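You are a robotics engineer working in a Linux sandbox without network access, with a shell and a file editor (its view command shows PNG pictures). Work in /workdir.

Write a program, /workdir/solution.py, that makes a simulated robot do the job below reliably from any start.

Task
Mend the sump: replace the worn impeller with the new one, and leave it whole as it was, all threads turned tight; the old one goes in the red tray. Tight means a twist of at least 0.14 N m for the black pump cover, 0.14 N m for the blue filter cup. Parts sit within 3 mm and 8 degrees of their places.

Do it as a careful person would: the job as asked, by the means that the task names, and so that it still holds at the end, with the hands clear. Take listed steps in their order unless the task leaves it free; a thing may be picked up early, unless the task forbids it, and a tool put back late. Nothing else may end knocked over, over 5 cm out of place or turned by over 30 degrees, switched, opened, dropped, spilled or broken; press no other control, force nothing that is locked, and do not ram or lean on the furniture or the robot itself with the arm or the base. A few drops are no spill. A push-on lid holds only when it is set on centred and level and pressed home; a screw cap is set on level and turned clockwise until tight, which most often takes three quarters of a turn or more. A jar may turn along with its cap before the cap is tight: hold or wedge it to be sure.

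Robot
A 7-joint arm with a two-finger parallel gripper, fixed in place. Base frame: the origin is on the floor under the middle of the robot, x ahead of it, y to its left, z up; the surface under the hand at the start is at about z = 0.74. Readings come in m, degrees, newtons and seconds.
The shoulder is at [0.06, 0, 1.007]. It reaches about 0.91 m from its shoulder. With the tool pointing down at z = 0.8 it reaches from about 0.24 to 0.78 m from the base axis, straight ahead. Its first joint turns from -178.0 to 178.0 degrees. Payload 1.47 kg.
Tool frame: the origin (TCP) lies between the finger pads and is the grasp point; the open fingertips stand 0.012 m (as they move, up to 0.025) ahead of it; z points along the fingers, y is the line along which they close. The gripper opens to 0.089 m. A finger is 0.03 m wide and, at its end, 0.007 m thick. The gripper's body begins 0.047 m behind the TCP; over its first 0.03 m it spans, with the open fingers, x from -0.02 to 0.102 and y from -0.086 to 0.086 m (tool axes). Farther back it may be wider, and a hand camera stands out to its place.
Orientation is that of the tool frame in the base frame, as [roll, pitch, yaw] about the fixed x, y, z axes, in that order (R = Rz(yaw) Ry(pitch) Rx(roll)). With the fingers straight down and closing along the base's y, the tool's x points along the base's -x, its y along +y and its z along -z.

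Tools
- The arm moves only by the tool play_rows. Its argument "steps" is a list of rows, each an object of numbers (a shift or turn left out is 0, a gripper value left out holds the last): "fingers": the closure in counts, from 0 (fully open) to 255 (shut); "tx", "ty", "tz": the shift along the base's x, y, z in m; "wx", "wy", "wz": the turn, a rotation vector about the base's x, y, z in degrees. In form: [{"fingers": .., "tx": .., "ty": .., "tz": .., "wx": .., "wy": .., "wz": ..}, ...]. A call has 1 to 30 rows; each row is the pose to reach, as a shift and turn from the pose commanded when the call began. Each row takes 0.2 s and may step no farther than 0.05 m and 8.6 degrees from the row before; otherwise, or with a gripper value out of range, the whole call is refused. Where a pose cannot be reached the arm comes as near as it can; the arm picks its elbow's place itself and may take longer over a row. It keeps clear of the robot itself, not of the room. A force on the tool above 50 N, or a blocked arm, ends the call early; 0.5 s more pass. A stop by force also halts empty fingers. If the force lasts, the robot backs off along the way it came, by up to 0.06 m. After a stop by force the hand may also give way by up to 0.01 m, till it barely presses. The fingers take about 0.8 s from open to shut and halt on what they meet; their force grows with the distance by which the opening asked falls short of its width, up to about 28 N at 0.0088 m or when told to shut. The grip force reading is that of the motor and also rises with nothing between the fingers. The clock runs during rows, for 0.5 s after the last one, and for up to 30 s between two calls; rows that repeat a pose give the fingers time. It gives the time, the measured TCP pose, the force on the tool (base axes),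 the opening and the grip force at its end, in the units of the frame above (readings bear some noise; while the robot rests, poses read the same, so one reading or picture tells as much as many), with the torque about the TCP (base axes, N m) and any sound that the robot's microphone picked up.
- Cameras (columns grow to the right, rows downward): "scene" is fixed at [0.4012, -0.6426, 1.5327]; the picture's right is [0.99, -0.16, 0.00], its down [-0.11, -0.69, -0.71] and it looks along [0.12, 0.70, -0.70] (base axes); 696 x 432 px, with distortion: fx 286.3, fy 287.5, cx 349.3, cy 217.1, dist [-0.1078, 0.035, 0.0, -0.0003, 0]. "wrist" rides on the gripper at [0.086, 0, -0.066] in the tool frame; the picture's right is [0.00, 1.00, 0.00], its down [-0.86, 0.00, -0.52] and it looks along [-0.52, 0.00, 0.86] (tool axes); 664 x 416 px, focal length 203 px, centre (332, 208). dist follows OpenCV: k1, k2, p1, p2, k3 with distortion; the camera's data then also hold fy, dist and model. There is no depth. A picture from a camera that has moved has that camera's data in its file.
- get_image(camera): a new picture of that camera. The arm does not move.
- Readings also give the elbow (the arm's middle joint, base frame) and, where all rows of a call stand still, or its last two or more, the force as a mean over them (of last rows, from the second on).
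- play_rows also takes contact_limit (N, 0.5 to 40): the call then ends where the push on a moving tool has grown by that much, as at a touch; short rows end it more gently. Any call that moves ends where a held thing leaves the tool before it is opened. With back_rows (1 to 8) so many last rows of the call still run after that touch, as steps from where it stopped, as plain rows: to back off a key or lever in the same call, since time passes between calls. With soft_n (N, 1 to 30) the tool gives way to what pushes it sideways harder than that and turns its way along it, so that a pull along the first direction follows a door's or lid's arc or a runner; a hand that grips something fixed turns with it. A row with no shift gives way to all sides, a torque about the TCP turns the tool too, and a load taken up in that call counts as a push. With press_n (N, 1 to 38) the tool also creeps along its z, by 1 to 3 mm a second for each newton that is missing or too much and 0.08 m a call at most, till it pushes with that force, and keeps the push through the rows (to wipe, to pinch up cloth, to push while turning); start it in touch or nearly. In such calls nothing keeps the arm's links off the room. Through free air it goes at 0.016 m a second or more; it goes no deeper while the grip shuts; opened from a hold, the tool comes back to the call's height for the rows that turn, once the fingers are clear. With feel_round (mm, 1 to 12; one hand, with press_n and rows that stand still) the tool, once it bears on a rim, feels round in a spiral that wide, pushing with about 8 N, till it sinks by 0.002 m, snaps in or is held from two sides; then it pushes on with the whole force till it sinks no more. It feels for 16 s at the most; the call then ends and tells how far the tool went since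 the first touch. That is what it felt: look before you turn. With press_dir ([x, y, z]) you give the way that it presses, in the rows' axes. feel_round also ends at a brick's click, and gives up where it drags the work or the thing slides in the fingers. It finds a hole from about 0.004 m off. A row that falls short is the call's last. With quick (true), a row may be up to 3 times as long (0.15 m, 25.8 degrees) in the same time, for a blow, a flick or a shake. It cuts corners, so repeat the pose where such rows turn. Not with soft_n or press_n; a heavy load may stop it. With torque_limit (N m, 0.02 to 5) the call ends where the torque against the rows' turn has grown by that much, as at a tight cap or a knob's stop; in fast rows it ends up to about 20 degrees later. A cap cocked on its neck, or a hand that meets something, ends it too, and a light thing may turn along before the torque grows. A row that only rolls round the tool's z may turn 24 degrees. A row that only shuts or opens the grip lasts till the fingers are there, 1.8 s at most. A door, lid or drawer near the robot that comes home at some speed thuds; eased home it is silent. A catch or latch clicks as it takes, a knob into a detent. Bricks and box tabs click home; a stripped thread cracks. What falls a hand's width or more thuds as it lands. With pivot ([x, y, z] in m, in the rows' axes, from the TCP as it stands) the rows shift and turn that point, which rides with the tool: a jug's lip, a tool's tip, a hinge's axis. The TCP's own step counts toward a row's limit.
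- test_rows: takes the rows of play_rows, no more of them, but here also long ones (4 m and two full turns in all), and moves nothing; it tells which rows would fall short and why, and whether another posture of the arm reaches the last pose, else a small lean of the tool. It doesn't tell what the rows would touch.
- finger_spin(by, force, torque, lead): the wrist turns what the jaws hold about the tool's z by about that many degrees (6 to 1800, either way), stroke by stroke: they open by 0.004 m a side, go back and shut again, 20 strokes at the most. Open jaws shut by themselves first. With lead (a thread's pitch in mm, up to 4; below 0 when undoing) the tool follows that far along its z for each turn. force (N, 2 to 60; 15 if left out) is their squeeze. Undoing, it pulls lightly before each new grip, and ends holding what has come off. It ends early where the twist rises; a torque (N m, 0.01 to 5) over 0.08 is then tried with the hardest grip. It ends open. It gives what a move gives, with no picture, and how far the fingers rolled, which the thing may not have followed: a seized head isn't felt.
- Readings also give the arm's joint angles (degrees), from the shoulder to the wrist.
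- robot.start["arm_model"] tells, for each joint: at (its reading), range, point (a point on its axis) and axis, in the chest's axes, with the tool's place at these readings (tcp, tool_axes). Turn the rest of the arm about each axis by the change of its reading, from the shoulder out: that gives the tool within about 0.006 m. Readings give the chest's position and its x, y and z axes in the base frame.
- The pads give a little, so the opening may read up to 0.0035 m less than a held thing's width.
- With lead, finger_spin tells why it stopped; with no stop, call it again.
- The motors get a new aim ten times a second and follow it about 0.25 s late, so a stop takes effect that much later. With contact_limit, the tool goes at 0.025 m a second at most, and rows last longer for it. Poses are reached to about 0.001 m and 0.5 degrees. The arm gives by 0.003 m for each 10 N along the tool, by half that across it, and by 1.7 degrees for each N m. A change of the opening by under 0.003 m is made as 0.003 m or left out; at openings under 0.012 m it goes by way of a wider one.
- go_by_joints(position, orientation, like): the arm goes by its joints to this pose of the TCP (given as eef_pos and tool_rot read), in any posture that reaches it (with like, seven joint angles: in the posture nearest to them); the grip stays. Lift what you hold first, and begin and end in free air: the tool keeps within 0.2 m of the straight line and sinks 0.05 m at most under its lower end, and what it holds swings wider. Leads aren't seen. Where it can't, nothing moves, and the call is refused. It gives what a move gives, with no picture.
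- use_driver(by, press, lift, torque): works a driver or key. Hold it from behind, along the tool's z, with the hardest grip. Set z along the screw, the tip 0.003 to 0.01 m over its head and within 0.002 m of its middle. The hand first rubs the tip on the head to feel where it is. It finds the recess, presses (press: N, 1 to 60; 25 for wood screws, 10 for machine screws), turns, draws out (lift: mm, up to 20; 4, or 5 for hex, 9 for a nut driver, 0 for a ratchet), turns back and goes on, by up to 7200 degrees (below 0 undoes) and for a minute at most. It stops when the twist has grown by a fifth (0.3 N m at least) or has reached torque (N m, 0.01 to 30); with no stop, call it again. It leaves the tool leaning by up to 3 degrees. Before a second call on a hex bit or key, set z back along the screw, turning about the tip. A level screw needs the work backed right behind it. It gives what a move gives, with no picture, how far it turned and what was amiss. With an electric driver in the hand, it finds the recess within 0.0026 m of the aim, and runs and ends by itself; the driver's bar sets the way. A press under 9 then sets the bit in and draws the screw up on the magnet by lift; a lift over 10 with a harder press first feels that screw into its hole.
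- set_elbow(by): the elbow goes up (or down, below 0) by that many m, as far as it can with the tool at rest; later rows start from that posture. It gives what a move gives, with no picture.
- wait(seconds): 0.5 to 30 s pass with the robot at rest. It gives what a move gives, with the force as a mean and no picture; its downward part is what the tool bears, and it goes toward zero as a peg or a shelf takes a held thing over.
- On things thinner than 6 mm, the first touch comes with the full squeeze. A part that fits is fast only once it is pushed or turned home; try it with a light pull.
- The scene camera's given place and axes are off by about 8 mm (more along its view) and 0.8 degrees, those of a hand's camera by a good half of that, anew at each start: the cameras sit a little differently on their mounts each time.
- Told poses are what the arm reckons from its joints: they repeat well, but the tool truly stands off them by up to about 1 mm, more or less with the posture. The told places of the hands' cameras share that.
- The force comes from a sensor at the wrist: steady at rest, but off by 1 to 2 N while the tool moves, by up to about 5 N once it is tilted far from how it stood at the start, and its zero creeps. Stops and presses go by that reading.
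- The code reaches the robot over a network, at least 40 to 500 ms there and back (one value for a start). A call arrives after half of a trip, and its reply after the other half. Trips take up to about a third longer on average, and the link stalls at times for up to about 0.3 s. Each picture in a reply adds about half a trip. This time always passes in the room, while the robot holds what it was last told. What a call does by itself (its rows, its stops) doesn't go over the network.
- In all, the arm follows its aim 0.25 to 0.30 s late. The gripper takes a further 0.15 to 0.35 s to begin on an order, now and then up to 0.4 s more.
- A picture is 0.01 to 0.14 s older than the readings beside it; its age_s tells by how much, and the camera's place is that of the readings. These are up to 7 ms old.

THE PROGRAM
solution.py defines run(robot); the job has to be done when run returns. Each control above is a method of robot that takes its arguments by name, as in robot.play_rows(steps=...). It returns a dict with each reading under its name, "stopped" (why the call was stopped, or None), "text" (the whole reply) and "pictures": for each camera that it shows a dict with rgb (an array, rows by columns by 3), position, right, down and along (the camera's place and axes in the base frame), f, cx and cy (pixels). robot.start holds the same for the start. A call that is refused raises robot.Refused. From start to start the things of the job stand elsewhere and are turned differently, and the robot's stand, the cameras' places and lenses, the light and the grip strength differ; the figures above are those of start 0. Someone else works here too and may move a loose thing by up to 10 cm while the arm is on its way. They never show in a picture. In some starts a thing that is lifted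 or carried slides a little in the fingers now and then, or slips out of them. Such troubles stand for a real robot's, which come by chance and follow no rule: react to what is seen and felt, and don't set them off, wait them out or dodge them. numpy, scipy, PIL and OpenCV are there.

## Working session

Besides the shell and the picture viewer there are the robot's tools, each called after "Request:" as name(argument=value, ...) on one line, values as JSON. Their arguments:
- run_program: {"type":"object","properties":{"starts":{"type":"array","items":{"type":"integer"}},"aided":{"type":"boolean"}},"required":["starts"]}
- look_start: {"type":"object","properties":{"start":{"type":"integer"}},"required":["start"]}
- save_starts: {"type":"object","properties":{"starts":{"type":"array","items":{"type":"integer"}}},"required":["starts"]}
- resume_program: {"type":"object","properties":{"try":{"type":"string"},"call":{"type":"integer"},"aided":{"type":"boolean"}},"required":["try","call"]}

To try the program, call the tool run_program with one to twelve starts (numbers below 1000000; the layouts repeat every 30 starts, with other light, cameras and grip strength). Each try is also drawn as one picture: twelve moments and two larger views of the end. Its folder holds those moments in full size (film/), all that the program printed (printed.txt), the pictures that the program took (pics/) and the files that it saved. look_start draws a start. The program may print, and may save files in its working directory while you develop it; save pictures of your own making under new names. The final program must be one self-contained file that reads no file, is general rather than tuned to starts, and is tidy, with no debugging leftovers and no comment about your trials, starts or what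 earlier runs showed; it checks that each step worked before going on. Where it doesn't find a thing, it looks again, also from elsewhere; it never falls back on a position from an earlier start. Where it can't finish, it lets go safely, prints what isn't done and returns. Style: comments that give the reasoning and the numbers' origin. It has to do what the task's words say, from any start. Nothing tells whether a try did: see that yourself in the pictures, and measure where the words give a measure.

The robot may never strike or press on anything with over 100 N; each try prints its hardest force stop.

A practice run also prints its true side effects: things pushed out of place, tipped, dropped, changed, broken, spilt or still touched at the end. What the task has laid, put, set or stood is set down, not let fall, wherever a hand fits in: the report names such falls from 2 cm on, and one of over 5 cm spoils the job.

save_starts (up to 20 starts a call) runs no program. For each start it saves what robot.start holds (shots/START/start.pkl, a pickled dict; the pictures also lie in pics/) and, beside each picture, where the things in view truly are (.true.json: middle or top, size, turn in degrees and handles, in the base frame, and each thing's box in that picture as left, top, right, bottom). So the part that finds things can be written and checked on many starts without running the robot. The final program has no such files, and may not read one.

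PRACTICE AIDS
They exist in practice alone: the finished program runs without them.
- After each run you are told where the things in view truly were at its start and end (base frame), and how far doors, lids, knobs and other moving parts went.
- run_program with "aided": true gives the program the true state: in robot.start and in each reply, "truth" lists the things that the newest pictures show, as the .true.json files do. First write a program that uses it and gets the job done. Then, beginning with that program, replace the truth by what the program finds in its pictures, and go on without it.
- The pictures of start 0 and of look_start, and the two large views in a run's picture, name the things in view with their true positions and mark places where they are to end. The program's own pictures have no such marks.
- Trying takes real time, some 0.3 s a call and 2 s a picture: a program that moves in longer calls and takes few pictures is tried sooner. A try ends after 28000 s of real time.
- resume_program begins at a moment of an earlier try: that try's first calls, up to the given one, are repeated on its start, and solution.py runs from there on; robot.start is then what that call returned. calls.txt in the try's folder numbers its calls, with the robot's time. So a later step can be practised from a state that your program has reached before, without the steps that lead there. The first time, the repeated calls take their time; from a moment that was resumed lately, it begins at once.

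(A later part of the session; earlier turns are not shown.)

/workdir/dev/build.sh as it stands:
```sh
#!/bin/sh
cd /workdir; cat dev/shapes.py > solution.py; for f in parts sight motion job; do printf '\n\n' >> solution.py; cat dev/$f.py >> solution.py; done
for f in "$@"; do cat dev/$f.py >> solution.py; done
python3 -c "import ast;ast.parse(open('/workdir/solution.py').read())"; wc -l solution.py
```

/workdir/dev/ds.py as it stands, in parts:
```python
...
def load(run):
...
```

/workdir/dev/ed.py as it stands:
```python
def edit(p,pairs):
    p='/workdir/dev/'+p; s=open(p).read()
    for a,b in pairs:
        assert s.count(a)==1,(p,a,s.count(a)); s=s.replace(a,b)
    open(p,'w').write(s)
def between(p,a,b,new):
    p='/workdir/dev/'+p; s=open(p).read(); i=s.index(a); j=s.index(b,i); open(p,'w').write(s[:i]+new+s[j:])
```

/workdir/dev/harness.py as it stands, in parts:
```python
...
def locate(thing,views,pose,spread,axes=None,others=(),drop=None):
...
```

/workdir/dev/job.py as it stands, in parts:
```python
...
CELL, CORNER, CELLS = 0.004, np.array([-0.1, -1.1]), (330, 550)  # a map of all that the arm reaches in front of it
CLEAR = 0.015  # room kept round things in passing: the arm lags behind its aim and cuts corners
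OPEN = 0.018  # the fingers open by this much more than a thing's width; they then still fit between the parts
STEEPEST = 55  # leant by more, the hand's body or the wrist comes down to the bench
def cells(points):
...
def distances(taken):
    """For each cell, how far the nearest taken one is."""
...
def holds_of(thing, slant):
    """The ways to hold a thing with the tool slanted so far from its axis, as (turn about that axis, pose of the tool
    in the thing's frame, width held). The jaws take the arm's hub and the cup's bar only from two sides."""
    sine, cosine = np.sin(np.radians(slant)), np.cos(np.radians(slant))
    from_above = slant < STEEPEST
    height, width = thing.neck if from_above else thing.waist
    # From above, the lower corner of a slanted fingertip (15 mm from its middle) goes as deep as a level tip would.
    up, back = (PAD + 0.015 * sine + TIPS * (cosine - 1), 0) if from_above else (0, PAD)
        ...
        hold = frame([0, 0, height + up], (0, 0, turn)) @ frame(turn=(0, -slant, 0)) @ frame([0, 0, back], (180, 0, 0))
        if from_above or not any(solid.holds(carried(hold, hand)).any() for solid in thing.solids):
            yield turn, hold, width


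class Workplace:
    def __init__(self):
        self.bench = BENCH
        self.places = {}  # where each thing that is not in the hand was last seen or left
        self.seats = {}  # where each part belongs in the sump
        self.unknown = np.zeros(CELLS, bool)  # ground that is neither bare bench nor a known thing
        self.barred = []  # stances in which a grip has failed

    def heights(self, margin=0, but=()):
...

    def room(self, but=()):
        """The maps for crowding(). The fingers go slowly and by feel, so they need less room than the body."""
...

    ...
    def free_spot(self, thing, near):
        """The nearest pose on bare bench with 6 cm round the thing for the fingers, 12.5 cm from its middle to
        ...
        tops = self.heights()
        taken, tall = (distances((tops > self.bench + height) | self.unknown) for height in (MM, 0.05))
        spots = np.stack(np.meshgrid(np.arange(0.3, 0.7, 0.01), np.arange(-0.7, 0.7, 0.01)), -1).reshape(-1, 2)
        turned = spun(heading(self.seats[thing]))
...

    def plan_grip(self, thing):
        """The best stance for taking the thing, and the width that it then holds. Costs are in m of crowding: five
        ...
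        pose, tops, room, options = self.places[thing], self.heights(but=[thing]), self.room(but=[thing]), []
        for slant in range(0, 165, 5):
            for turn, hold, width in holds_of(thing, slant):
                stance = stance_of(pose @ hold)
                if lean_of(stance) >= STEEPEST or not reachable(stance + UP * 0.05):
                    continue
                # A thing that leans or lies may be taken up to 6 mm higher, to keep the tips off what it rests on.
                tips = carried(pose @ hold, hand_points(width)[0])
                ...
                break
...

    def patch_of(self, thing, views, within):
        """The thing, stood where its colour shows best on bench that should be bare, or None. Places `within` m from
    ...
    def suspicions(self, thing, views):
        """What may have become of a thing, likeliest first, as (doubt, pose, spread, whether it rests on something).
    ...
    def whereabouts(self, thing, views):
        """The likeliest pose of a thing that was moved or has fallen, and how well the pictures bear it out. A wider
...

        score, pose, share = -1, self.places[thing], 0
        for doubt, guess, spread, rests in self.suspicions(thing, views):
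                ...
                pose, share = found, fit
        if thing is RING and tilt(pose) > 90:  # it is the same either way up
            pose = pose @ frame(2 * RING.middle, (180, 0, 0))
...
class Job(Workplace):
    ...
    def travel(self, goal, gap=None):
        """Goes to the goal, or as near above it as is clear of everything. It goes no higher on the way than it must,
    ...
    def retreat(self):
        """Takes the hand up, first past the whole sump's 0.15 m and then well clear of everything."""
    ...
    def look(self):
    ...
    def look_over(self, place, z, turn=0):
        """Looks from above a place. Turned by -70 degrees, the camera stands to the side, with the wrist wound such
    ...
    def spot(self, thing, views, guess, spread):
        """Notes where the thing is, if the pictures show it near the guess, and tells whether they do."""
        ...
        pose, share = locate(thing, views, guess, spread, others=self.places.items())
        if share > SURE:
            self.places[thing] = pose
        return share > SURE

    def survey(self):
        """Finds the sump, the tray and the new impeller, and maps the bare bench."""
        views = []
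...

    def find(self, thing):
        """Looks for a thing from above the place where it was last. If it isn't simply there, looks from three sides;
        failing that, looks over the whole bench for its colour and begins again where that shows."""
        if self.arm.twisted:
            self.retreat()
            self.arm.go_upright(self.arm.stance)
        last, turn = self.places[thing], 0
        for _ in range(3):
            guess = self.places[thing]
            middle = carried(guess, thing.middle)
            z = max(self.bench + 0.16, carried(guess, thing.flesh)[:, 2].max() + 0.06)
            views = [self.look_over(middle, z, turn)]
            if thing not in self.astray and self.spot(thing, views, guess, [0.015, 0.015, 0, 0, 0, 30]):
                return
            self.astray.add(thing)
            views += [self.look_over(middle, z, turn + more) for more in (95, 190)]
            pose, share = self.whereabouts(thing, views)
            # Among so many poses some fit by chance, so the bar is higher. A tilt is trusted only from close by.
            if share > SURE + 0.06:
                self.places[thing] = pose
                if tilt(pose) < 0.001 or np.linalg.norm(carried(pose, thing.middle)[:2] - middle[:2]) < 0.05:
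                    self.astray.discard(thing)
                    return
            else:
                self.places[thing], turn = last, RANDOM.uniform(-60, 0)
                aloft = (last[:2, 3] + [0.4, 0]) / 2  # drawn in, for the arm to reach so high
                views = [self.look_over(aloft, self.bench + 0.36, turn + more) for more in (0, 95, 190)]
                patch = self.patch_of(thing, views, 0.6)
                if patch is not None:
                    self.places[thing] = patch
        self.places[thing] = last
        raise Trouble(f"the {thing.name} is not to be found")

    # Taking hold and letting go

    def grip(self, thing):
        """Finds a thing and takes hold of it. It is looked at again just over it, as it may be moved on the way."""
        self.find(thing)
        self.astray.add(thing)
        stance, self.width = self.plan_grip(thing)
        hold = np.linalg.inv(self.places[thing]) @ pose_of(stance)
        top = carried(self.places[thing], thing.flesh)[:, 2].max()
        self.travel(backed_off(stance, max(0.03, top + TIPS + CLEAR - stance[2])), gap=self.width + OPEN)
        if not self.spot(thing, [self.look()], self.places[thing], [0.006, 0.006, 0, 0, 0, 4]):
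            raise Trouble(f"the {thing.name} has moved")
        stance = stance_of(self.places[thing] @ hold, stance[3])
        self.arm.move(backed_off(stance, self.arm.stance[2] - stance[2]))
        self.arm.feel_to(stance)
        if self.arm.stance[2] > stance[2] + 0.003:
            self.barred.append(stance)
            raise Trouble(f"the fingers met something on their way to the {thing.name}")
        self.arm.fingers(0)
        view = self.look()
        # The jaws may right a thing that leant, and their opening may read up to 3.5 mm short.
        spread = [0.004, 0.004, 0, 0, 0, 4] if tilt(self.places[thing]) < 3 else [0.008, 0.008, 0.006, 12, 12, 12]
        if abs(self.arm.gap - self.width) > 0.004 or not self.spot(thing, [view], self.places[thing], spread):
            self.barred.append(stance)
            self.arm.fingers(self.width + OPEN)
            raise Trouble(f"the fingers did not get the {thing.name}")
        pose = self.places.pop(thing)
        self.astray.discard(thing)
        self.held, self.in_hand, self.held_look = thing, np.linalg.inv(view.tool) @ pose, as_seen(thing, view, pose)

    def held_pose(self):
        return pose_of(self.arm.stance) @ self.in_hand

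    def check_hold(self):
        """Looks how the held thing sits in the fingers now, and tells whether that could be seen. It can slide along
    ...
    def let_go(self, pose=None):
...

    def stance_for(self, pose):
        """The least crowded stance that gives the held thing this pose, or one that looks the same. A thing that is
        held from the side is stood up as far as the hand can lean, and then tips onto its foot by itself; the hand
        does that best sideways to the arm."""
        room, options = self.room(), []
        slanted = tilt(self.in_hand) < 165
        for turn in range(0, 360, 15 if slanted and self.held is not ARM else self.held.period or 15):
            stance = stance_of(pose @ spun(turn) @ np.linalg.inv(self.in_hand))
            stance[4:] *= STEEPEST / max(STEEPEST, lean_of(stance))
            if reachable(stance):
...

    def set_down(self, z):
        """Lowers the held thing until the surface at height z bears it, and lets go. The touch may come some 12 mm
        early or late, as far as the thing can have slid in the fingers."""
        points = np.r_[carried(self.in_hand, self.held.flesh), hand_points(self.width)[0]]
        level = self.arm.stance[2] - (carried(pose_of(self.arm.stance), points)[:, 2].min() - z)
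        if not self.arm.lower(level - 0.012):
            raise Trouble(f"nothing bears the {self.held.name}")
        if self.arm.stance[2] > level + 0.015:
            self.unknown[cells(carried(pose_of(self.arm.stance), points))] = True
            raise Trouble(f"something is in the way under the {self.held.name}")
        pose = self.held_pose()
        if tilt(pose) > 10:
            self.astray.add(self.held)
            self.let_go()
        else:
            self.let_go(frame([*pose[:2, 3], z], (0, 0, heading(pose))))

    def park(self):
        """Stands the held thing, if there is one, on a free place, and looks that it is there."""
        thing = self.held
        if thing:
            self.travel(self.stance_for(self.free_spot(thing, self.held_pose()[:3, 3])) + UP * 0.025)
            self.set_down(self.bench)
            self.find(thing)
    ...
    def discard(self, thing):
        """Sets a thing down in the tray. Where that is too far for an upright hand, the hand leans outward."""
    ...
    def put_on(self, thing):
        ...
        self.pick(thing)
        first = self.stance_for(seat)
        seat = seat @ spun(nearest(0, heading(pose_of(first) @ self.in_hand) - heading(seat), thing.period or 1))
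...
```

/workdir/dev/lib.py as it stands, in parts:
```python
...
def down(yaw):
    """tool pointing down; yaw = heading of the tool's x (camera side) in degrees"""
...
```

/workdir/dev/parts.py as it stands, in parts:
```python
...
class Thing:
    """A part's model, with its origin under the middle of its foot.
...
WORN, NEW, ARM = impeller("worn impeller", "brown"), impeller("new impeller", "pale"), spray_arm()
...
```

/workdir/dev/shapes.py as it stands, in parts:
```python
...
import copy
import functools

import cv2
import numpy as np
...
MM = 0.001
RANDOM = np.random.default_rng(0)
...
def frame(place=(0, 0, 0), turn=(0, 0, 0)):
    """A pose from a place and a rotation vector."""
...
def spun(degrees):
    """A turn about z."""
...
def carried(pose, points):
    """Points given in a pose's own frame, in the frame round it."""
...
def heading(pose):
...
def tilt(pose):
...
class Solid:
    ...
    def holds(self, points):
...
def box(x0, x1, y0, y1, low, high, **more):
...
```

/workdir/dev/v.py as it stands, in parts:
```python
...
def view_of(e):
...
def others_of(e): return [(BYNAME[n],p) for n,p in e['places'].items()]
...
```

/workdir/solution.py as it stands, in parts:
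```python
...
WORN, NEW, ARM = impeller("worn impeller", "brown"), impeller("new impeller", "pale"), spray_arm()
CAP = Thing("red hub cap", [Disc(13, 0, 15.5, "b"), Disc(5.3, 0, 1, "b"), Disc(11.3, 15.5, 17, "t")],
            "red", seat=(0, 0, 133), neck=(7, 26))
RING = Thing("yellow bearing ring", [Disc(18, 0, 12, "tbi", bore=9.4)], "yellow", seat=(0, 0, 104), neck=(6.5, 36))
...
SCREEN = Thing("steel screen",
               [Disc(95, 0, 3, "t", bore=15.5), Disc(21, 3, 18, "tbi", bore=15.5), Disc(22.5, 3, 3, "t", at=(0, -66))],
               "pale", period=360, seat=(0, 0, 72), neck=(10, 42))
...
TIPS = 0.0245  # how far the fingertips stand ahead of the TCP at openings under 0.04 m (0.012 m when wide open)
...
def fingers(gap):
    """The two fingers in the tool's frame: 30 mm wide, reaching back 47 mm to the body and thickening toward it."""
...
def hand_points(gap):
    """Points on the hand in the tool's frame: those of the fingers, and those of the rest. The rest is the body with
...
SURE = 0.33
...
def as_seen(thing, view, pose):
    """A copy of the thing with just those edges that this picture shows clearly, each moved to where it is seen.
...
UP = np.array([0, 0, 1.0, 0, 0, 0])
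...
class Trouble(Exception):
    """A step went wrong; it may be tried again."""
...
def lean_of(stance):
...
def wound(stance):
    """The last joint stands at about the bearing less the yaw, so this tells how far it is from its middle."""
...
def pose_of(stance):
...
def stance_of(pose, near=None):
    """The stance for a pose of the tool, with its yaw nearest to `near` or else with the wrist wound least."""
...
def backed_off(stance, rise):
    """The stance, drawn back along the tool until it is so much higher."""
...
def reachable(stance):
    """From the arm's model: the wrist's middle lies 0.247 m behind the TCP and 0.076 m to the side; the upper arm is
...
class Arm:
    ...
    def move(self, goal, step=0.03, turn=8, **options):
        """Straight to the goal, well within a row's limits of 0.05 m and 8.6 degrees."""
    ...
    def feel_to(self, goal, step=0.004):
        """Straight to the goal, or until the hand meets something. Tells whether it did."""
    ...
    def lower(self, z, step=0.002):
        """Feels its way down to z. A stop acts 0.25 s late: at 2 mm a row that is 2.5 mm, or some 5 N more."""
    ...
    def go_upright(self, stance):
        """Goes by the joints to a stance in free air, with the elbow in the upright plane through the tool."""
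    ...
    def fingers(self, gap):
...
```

View /tmp/m.png

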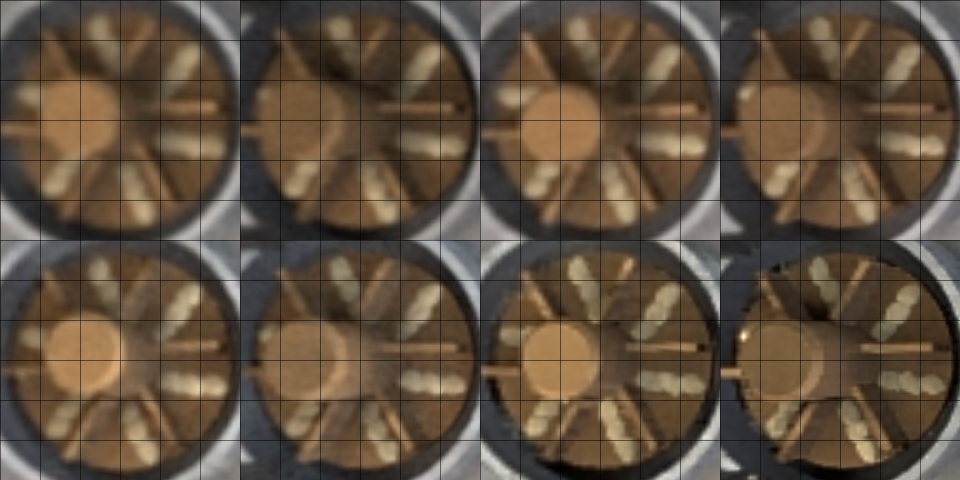

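```bash
cd /workdir; cat > /tmp/t.py <<'EOF'
exec(open('/workdir/dev/v.py').read())
def model(y0,y1,x0=11.5,x1=25.5,z=4):
    return Thing('w',WORN.solids+[box(x0,x1,y0,y1,2.5,z,rims='t',turn=t) for t in range(0,360,60)],'brown',60)
M=[WORN,model(-8.6,-3.6),model(-8.2,-4),model(-9,-3.5),model(-8.2,-3.6,z=5)]
R=collections=[]
for r in ('029_start15','029_start16','029_start12','028_start18','028_start23','028_start27'):
    d=load(r); n={}
    for e in d:
        t=e['T'].get('worn')
        if not t or e['held'] or t['tilt'] or 'worn impeller' not in e['places']: continue
        v=view_of(e); dist=np.linalg.norm(v.camera[:3,3]-t['centre'])
        if dist>.26 or np.linalg.norm(e['places']['worn impeller'][:2,3]-t['centre'][:2])>.003: continue
        key='sump' if t['centre'][2]>.78 else 'tray' if t['centre'][2]>.754 else 'bench'
        if key=='sump' and 'black pump cover' in e['places'] and np.linalg.norm(e['places']['black pump cover'][:2,3]-t['centre'][:2])<.02: continue
        n[key]=n.get(key,0)+1
        if n[key]>3: continue
        g=frame(np.array(t['centre'])-WORN.middle,(0,0,t['yaw'])); o=[x for x in others_of(e) if x[0] is not WORN]
        R.append((key,[locate(m,[v],g,[.002,.002,.001,0,0,4],others=o)[1] for m in M]))
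for k in ('sump','tray','bench'):
    a=np.array([x for kk,x in R if kk==k]); print(k,len(a),a.min(0),a.mean(0))
EOF
python3 /tmp/t.py
```

```text
sump 17 [0.405 0.377 0.384 0.363 0.372] [0.533 0.496 0.509 0.481 0.47 ]
tray 14 [0.454 0.446 0.355 0.324 0.414] [0.514 0.498 0.513 0.477 0.49 ]
bench 8 [0.382 0.407 0.417 0.397 0.422] [0.501 0.487 0.505 0.461 0.494]
```

```bash
cd /workdir; n=$(grep -n "! DROP" runs/029_start13/events.txt | tail -1 | cut -d: -f1); sed -n "$n,\$p" runs/029_start13/events.txt | awk '!/ loc /||/q 0\.[4-9]/||/ 1 sp/' | grep -v "> " | sed 's/ d \[[^]]*\]//; s/ [0-9.]*s$//' | cut -c1-165 | head -30;  grep -c . runs/029_start13/joints.txt; tail -45 runs/029_start13/joints.txt | awk '$NF<0.04' | cut -c1-200
```

```text
[135 285] ! DROP black pump cover fall 0.015 [-0.056 -0.054  0.095]
[135 285] ! take_off forced
[181 466] ! take_off the black pump cover is not to be found
[225 649] ! take_off the black pump cover is not to be found
[248 718]   loc cover 3 sp 0.13 q 0.51 [0.6942, -0.2589, 0.8064] yaw -80.9 tilt 120.1 err [1.2, 0.1, -0.6] y -44.0 t 120
[248 718]   loc cover 3 sp 0.012 q 0.51 [0.6942, -0.2589, 0.8065] yaw -80.9 tilt 120.1 err [1.2, 0.1, -0.5] y -44.0 t 120
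[255 762]   loc cover 3 sp 0.015 q 0.50 [0.6941, -0.2591, 0.8069] yaw -80.8 tilt 120.0 err [1.1, -0.1, -0.1] y -44.0 t 120
[255 762]   loc cover 3 sp 0.07 q 0.50 [0.6941, -0.2592, 0.807] yaw 163.7 tilt 120.0 err [1.1, -0.2, -0.0] y -44.0 t 120
[255 762]   loc cover 3 sp 0.012 q 0.50 [0.6941, -0.2592, 0.807] yaw -80.8 tilt 120.0 err [1.1, -0.2, -0.0] y -44.0 t 120
[255 762] < plan_grip [  0.6972  -0.2525   0.8257  79.7021 -23.7179   9.7413   0.03  ] 
[257 794]   loc cover 1 sp 0.006 q 0.54 [0.6935, -0.2595, 0.807] yaw -81.2 tilt 120.0 err [0.5, -0.5, -0.0] y -44.0 t 120
[262 805]   loc cover 1 sp 0.008 q 0.27 [0.6927, -0.2605, 0.8067] yaw -80.4 tilt 118.4 err [0.7, 0.5, -0.3] y -44.0 t 120
[263 807] ! take_off the fingers did not get the black pump cover
[271 824]   loc cover 3 sp 0.015 q 0.52 [0.6816, -0.2658, 0.8075] yaw -63.3 tilt 113.3 err [1.6, 0.2, 0.5] y -25.0 t 113
[271 824]   loc cover 3 sp 0.012 q 0.52 [0.6816, -0.2658, 0.8075] yaw -63.3 tilt 113.3 err [1.6, 0.2, 0.5] y -25.0 t 113
[271 824] < plan_grip [  0.6828  -0.2578   0.8317  87.2312 -28.1339   3.879    0.03  ] 
[273 856]   loc cover 1 sp 0.006 q 0.54 [0.6809, -0.2659, 0.8075] yaw -63.6 tilt 113.3 err [0.9, 0.1, 0.5] y -25.0 t 113
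[278 866]   loc cover 1 sp 0.008 q 0.22 [0.6802, -0.265, 0.8071] yaw -63.0 tilt 112.7 err [1.2, 2.0, -0.9] y -23.0 t 112
[279 869] ! take_off the fingers did not get the black pump cover
[287 885]   loc cover 3 sp 0.015 q 0.54 [0.6773, -0.267, 0.8079] yaw -64.0 tilt 108.9 err [1.3, -0.0, -0.1] y -13.0 t 109
[287 885]   loc cover 3 sp 0.012 q 0.54 [0.6773, -0.267, 0.8079] yaw -63.9 tilt 108.8 err [1.3, -0.0, -0.1] y -13.0 t 109
[287 885] < plan_grip [  0.6744  -0.2639   0.8336  94.1509 -13.3321  -8.6538   0.03  ] 
[289 917]   loc cover 1 sp 0.006 q 0.54 [0.6767, -0.2672, 0.8079] yaw -64.3 tilt 108.8 err [0.7, -0.2, -0.1] y -13.0 t 109
[291 922]     {'contact_limit': 3.5} row 13: touch; the commanded pose now lies on the row's line [] [0.6695, -0.2569, 0.8623] [-1.0, -0.2, 0.3]
[291 922] ! take_off the fingers met something on their way to the black pump cover
205
261 play_rows [-10.4, 57.3, -6.2, 56.2, -21.6, 72.1, -85.5] [0.6962, -0.2528, 0.8258] [-174.2, 25.4, 80.6] [-1.2, 0.5, 0.6] [-0.01, -0.13, 0.05] 0.0296
277 play_rows [-7.8, 47.4, -9.8, 74.9, -25.2, 58.1, -87.7] [0.6816, -0.2579, 0.8312] [-176.7, 28.3, 87.8] [-3.8, 1.5, 1.0] [-0.07, -0.11, 0.06] 0.0296
```

```bash
cd /workdir; cat > /tmp/e.py <<'EOF'
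exec(open('/workdir/dev/ed.py').read())
edit('job.py',[
# holds
("""        if from_above or not any(solid.holds(carried(hold, hand)).any() for solid in thing.solids):
            yield turn, hold, width
""","""        if from_above or not any(solid.holds(carried(hold, hand)).any() for solid in thing.solids):
            yield turn, hold, width
    # On its edge the arm is taken across its thickness, at the hub or 6 cm along a blade, to 4 mm from its middle.
    if thing is ARM and slant == 90:
        for turn, along in itertools.product((0, 180), (0, -0.06, 0.06)):
            yield turn, spun(turn) @ frame([along, -TIPS - 0.004, ARM.middle[2]], (-90, 0, 0)), 0.014


def approach(stance, top):
    \"\"\"Where the hand waits before a grip: drawn back by at least 3 cm, with the tips clear of the thing's top.\"\"\"
    return backed_off(stance, max(0.03, top + TIPS + CLEAR - stance[2]))
"""),
("""        self.barred = []  # stances in which a grip has failed
""","""        self.blocked = np.zeros(CELLS, bool)  # ground where something was felt that should not be there
        self.barred = []  # stances in which a grip has failed
        self.clearness = {}  # how well each thing's edges showed when it was first found
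"""),
("""        taken, tall = (distances((tops > self.bench + height) | self.unknown) for height in (MM, 0.05))
""","""        taken = distances((tops > self.bench + MM) | self.unknown | self.blocked)
        tall = distances((tops > self.bench + 0.05) | self.unknown)
"""),
("""        for slant in range(0, 165, 5):
            for turn, hold, width in holds_of(thing, slant):
                stance = stance_of(pose @ hold)
                if lean_of(stance) >= STEEPEST or not reachable(stance + UP * 0.05):
                    continue
""","""        top = self.top_of(thing)
        for slant in range(0, 165, 5):
            for turn, hold, width in holds_of(thing, slant):
                stance = stance_of(pose @ hold)
                if lean_of(stance) >= STEEPEST or not (reachable(stance + UP * 0.05) and reachable(approach(stance, top))):
                    continue
                # The screen goes back one way round only, and the wrist has to allow that.
                if thing is SCREEN and abs(wound(stance_of(self.seats[thing] @ hold))) > 140:
                    continue
""".replace("""                if lean_of(stance) >= STEEPEST or not (reachable(stance + UP * 0.05) and reachable(approach(stance, top))):
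""","""                if lean_of(stance) >= STEEPEST or not all(map(reachable, (stance + UP * 0.05, approach(stance, top)))):
""")),
("""    def room(self, but=()):""","""    def top_of(self, thing):
        return carried(self.places[thing], thing.flesh)[:, 2].max()

    def room(self, but=()):"""),
# stance_for
("""    def stance_for(self, pose):
        \"\"\"The least crowded stance that gives the held thing this pose, or one that looks the same. A thing that is
        held from the side is stood up as far as the hand can lean, and then tips onto its foot by itself; the hand
        does that best sideways to the arm.\"\"\"
""","""    def stance_for(self, pose, period):
        \"\"\"The least crowded stance that gives the held thing this pose, turned by any multiple of the period. A thing
        that is held from the side is stood up as far as the hand can lean, and then tips onto its foot by itself. The
        hand does that best sideways to the arm; with the spray arm it leans over its own broad side, and so less.\"\"\"
"""),
("""        slanted = tilt(self.in_hand) < 165
        for turn in range(0, 360, 15 if slanted and self.held is not ARM else self.held.period or 15):
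""","""        slanted, most = tilt(self.in_hand) < 165, 35 if self.held is ARM else STEEPEST
        for turn in range(0, 360, period):
"""),
("stance[4:] *= STEEPEST / max(STEEPEST, lean_of(stance))","stance[4:] *= most / max(most, lean_of(stance))"),
("first = self.stance_for(seat)","first = self.stance_for(seat, thing.period or 15)"),
("""            self.travel(self.stance_for(self.free_spot(thing, self.held_pose()[:3, 3])) + UP * 0.025)
""","""            spot = self.free_spot(thing, self.held_pose()[:3, 3])
            self.travel(self.stance_for(spot, 180 if thing is ARM else 15) + UP * 0.025)
"""),
("""        view = self.look()
        pads = view.tool""","""        if len(self.held_look.edges) < 10:
            return False
        view = self.look()
        pads = view.tool"""),
])
between('job.py','    def set_down(self, z):','    def park(self):','''    def set_down(self, z):
        """Lowers the held thing until the surface at height z bears it, and lets go. The touch may come 6 mm early or
        late, or 15 mm where it could not be seen how far the thing has slid in the fingers."""
        play = 0.006 if self.check_hold() else 0.015
        points = np.r_[carried(self.in_hand, self.held.flesh), hand_points(self.width)[0]]
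        level = self.arm.stance[2] - (carried(pose_of(self.arm.stance), points)[:, 2].min() - z)
        if not self.arm.lower(level - 0.006 - play):
            raise Trouble(f"nothing bears the {self.held.name}")
        if self.arm.stance[2] > level + play:
            self.blocked[cells(carried(pose_of(self.arm.stance), points))] = True
            raise Trouble(f"something is in the way under the {self.held.name}")
        pose = self.held_pose()
        if tilt(pose) > 10:
            # It may tip onto a finger, which would throw it over again if the hand went straight up.
            self.astray.add(self.held)
            self.let_go()
            self.arm.move(backed_off(self.arm.stance, 0.025), step=0.01)
        else:
            self.let_go(frame([*pose[:2, 3], z], (0, 0, heading(pose))))

''')
between('job.py','    def grip(self, thing):','    def held_pose(self):','''    def grip(self, thing):
        """Finds a thing and takes hold of it. It is looked at again just over it, as it may be moved on the way."""
        self.find(thing)
        stance, self.width = self.plan_grip(thing)
        # Until the grip has proved good, the thing counts as disturbed and the stance as a bad one.
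        self.astray.add(thing)
        self.barred.append(stance)
        hold = np.linalg.inv(self.places[thing]) @ pose_of(stance)
        self.travel(approach(stance, self.top_of(thing)), gap=self.width + OPEN)
        if not self.spot(thing, [self.look()], self.places[thing], [0.006, 0.006, 0, 0, 0, 4]):
            raise Trouble(f"the {thing.name} has moved")
        stance = stance_of(self.places[thing] @ hold, stance[3])
        self.arm.move(backed_off(stance, self.arm.stance[2] - stance[2]))
        self.arm.feel_to(stance)
        if self.arm.stance[2] > stance[2] + 0.003:
            raise Trouble(f"the fingers met something on their way to the {thing.name}")
        self.arm.fingers(0)
        # The jaws may right a thing that leant. It is stood up before it is fitted, so for it the opening is proof
        # enough; that may read up to 3.5 mm short.
        view, leant = self.look(), tilt(self.places[thing]) > 3
        spread = [0.008, 0.008, 0.006, 12, 12, 12] if leant else [0.004, 0.004, 0, 0, 0, 4]
        if abs(self.arm.gap - self.width) > 0.004 or not (self.spot(thing, [view], self.places[thing], spread) or leant):
            self.arm.fingers(self.width + OPEN)
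            raise Trouble(f"the fingers did not get the {thing.name}")
        pose = self.places.pop(thing)
        self.astray.discard(thing)
        self.barred.pop()
        self.held, self.in_hand, self.held_look = thing, np.linalg.inv(view.tool) @ pose, as_seen(thing, view, pose)

'''.replace("""        if abs(self.arm.gap - self.width) > 0.004 or not (self.spot(thing, [view], self.places[thing], spread) or leant):
""","""        seen = self.spot(thing, [view], self.places[thing], spread)
        if abs(self.arm.gap - self.width) > 0.004 or not (seen or leant):
"""))
between('job.py','    def find(self, thing):','    # Taking hold and letting go','''    def find(self, thing):
        """Makes sure where a thing is now."""
        if self.arm.twisted:
            self.retreat()
            self.arm.go_upright(self.arm.stance)
        last = self.places[thing]
        for lead in self.leads(thing):
            self.places[thing] = lead
            if self.find_near(thing):
                return
            self.places[thing] = last
        raise Trouble(f"the {thing.name} is not to be found")

    def leads(self, thing):
        """Where to look: where it was last, where its colour shows from high over the bench, and in the sump."""
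        yield self.places[thing]
        aloft = (self.places[thing][:2, 3] + [0.4, 0]) / 2  # drawn in, for the arm to reach so high
        patch = self.patch_of(thing, [self.look_over(aloft, self.bench + 0.36, turn) for turn in (0, 95, 190)], 0.6)
        yield from (lead for lead in (patch, self.seats.get(thing)) if lead is not None)

    def find_near(self, thing):
        """Looks for a thing from above its supposed place and, if it isn't simply there, from three sides; these
        differ from time to time. Tells whether it was found."""
        for _ in range(2):
            middle = carried(self.places[thing], thing.middle)
            z = max(self.bench + 0.16, self.top_of(thing) + 0.06)
            turn = RANDOM.uniform(-45, 0) if thing in self.astray else 0
            views = [self.look_over(middle, z, turn)]
            if thing not in self.astray and self.spot(thing, views, self.places[thing], [0.015, 0.015, 0, 0, 0, 30]):
                return True
            self.astray.add(thing)
            views += [self.look_over(middle, z, turn + more) for more in (95, 190)]
            pose, share = self.whereabouts(thing, views)
            # Among so many poses some fit by chance, so a thing that showed clearly before has to do so again.
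            if share < max(SURE, 0.6 * self.clearness.get(thing, 0)):
                return False
            self.places[thing] = pose
            # A tilt is trusted only from close by.
            if tilt(pose) < 0.001 or np.linalg.norm(carried(pose, thing.middle)[:2] - middle[:2]) < 0.05:
                self.astray.discard(thing)
                return True
        return False

''')
between('job.py','        score, pose, share = -1, self.places[thing], 0','        if thing is RING and tilt','''        def weigh(doubt, guess, spread, axes=None, rests=False):
            pose, share = locate(thing, views, guess, spread, axes, others, drop if rests else None)
            sunk = carried(pose, thing.flesh)[:, 2].min() < self.bench - 0.005
            fits.append((-1, pose, 0) if sunk else (share - doubt, pose, share))
            fits.sort(key=lambda fit: -fit[0])

        fits = []
        for doubt, guess, spread, rests in self.suspicions(thing, views):
            # A very good fit ends the search, except for the cap, which looks much the same upside down.
            if not fits or fits[0][0] < 0.55 or (thing is CAP and doubt > 0.06):
                weigh(doubt, guess, spread, rests=rests)
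        # Last, the pose is set free, for it may rest on something that has itself been knocked. The body of a thing
        # that lies looks much the same end for end, so that is tried too.
        score, pose, share = fits[0]
        flipped = pose @ frame([0, 0, thing.solids[0].high], (180, 0, 0))
        for guess in (pose, flipped) if tilt(pose) > 45 else (pose,):
            spread = [0.012, 0.012, 0.012, 10, 10, thing.period / 2]
            weigh(max(0.05, share - score), guess, spread, guess @ frame(thing.middle))
        _, pose, share = fits[0]
''')
edit('job.py',[("""        if share > SURE:
            self.places[thing] = pose
        return share > SURE

    def survey""","""        if share > SURE:
            self.places[thing] = pose
            self.clearness.setdefault(thing, share)
        return share > SURE

    def survey""")])
edit('shapes.py',[("import functools\n","import functools\nimport itertools\n")])
EOF
python3 /tmp/e.py; sh dev/build.sh; awk 'length>120{print FILENAME": "FNR": "length}' solution.py; cat > /tmp/t.py <<'EOF'
exec(open('/workdir/dev/v.py').read())
for t,h,w in holds_of(ARM,90): print(t,h[:3,3],'z',h[:3,2],'x',h[:3,0],w)
EOF
python3 /tmp/t.py; n=$(grep -n "! DROP" runs/029_start6/events.txt | tail -1 | cut -d: -f1); sed -n "$n,$((n+7))p" runs/029_start6/events.txt | sed 's/ d \[[^]]*\]//; s/ [0-9.]*s$//' | cut -c1-165
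```

```text
1479 solution.py
0 [ 0.    -0.029  0.008] z [0. 1. 0.] x [1. 0. 0.] 0.014
0 [-0.06  -0.029  0.008] z [0. 1. 0.] x [1. 0. 0.] 0.014
0 [ 0.06  -0.029  0.008] z [0. 1. 0.] x [1. 0. 0.] 0.014
180 [0.    0.029 0.008] z [-0. -1.  0.] x [-1.  0.  0.] 0.014
180 [0.06  0.028 0.008] z [-0. -1.  0.] x [-1.  0.  0.] 0.014
180 [-0.06   0.029  0.008] z [-0. -1.  0.] x [-1.  0.  0.] 0.014
[66 152] ! DROP grey spray arm fall 0.015 [-0.029 -0.037  0.156]
[66 152] ! take_off forced
[67 153] > take_off grey spray arm
[74 164]   loc arm 3 sp 0.13 q 0.07 [0.6233, -0.196, 0.7475] yaw -90.2 tilt 0.0 err [17.3, 1.0, -85.5] y -99.0 t 152
[74 164]   loc arm 3 sp 0.003 q 0.13 [0.6508, -0.1593, 0.8642] yaw -90.4 tilt 0.0 err [44.8, 37.7, 31.2] y -99.0 t 152
[74 164]   loc arm 3 sp 0.13 q 0.31 [0.5803, -0.1303, 0.8399] yaw -73.4 tilt 56.7 err [-25.7, 66.7, 6.9] y -99.0 t 152
[74 164]   loc arm 3 sp 0.05 q 0.34 [0.6069, -0.1962, 0.8342] yaw -99.3 tilt 28.1 err [0.9, 0.8, 1.2] y -99.0 t 152
[74 164]   loc arm 3 sp 0.13 q 0.20 [0.6138, -0.1936, 0.8434] yaw -99.3 tilt 81.1 err [7.8, 3.4, 10.4] y -99.0 t 152
```

```bash
cd /workdir; ls; ls dev; wc -l solution.py dev/*.py; cat dev/build.sh
```

```text
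cams.py
dev
pics
runs
shots
solution.py
start0
tab.py
arm.py
build.sh
cases.py
drops.py
ds.py
e1.py
e10.py
e11.py
e12.py
e13.py
e2.py
e3.py
e4.py
e5.py
e6.py
e7.py
e8.py
e9.py
ed.py
harness.py
job.py
lib.py
mont.py
motion.py
old
p.sh
parts.py
rect.py
shapes.py
sight.py
stats.py
sum.sh
t1.py
t2.py
t3.py
t4.py
t5.py
t6.py
t7.py
tune.py
v.py
  1479 solution.py
    66 dev/arm.py
    15 dev/cases.py
    24 dev/drops.py
    14 dev/ds.py
    19 dev/e1.py
    39 dev/e10.py
    11 dev/e11.py
    99 dev/e12.py
   143 dev/e13.py
    18 dev/e2.py
    25 dev/e3.py
    31 dev/e4.py
    16 dev/e5.py
    25 dev/e6.py
    15 dev/e7.py
    10 dev/e8.py
    15 dev/e9.py
     7 dev/ed.py
    44 dev/harness.py
   769 dev/job.py
    71 dev/lib.py
    12 dev/mont.py
   171 dev/motion.py
    94 dev/parts.py
    15 dev/rect.py
   168 dev/shapes.py
   269 dev/sight.py
    20 dev/stats.py
    32 dev/t1.py
    20 dev/t2.py
    21 dev/t3.py
    17 dev/t4.py
    17 dev/t5.py
    16 dev/t6.py
    19 dev/t7.py
    46 dev/tune.py
    17 dev/v.py
  3909 total
#!/bin/sh
cd /workdir; cat dev/shapes.py > solution.py; for f in parts sight motion job; do printf '\n\n' >> solution.py; cat dev/$f.py >> solution.py; done
for f in "$@"; do cat dev/$f.py >> solution.py; done
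python3 -c "import ast;ast.parse(open('/workdir/solution.py').read())"; wc -l solution.py
```

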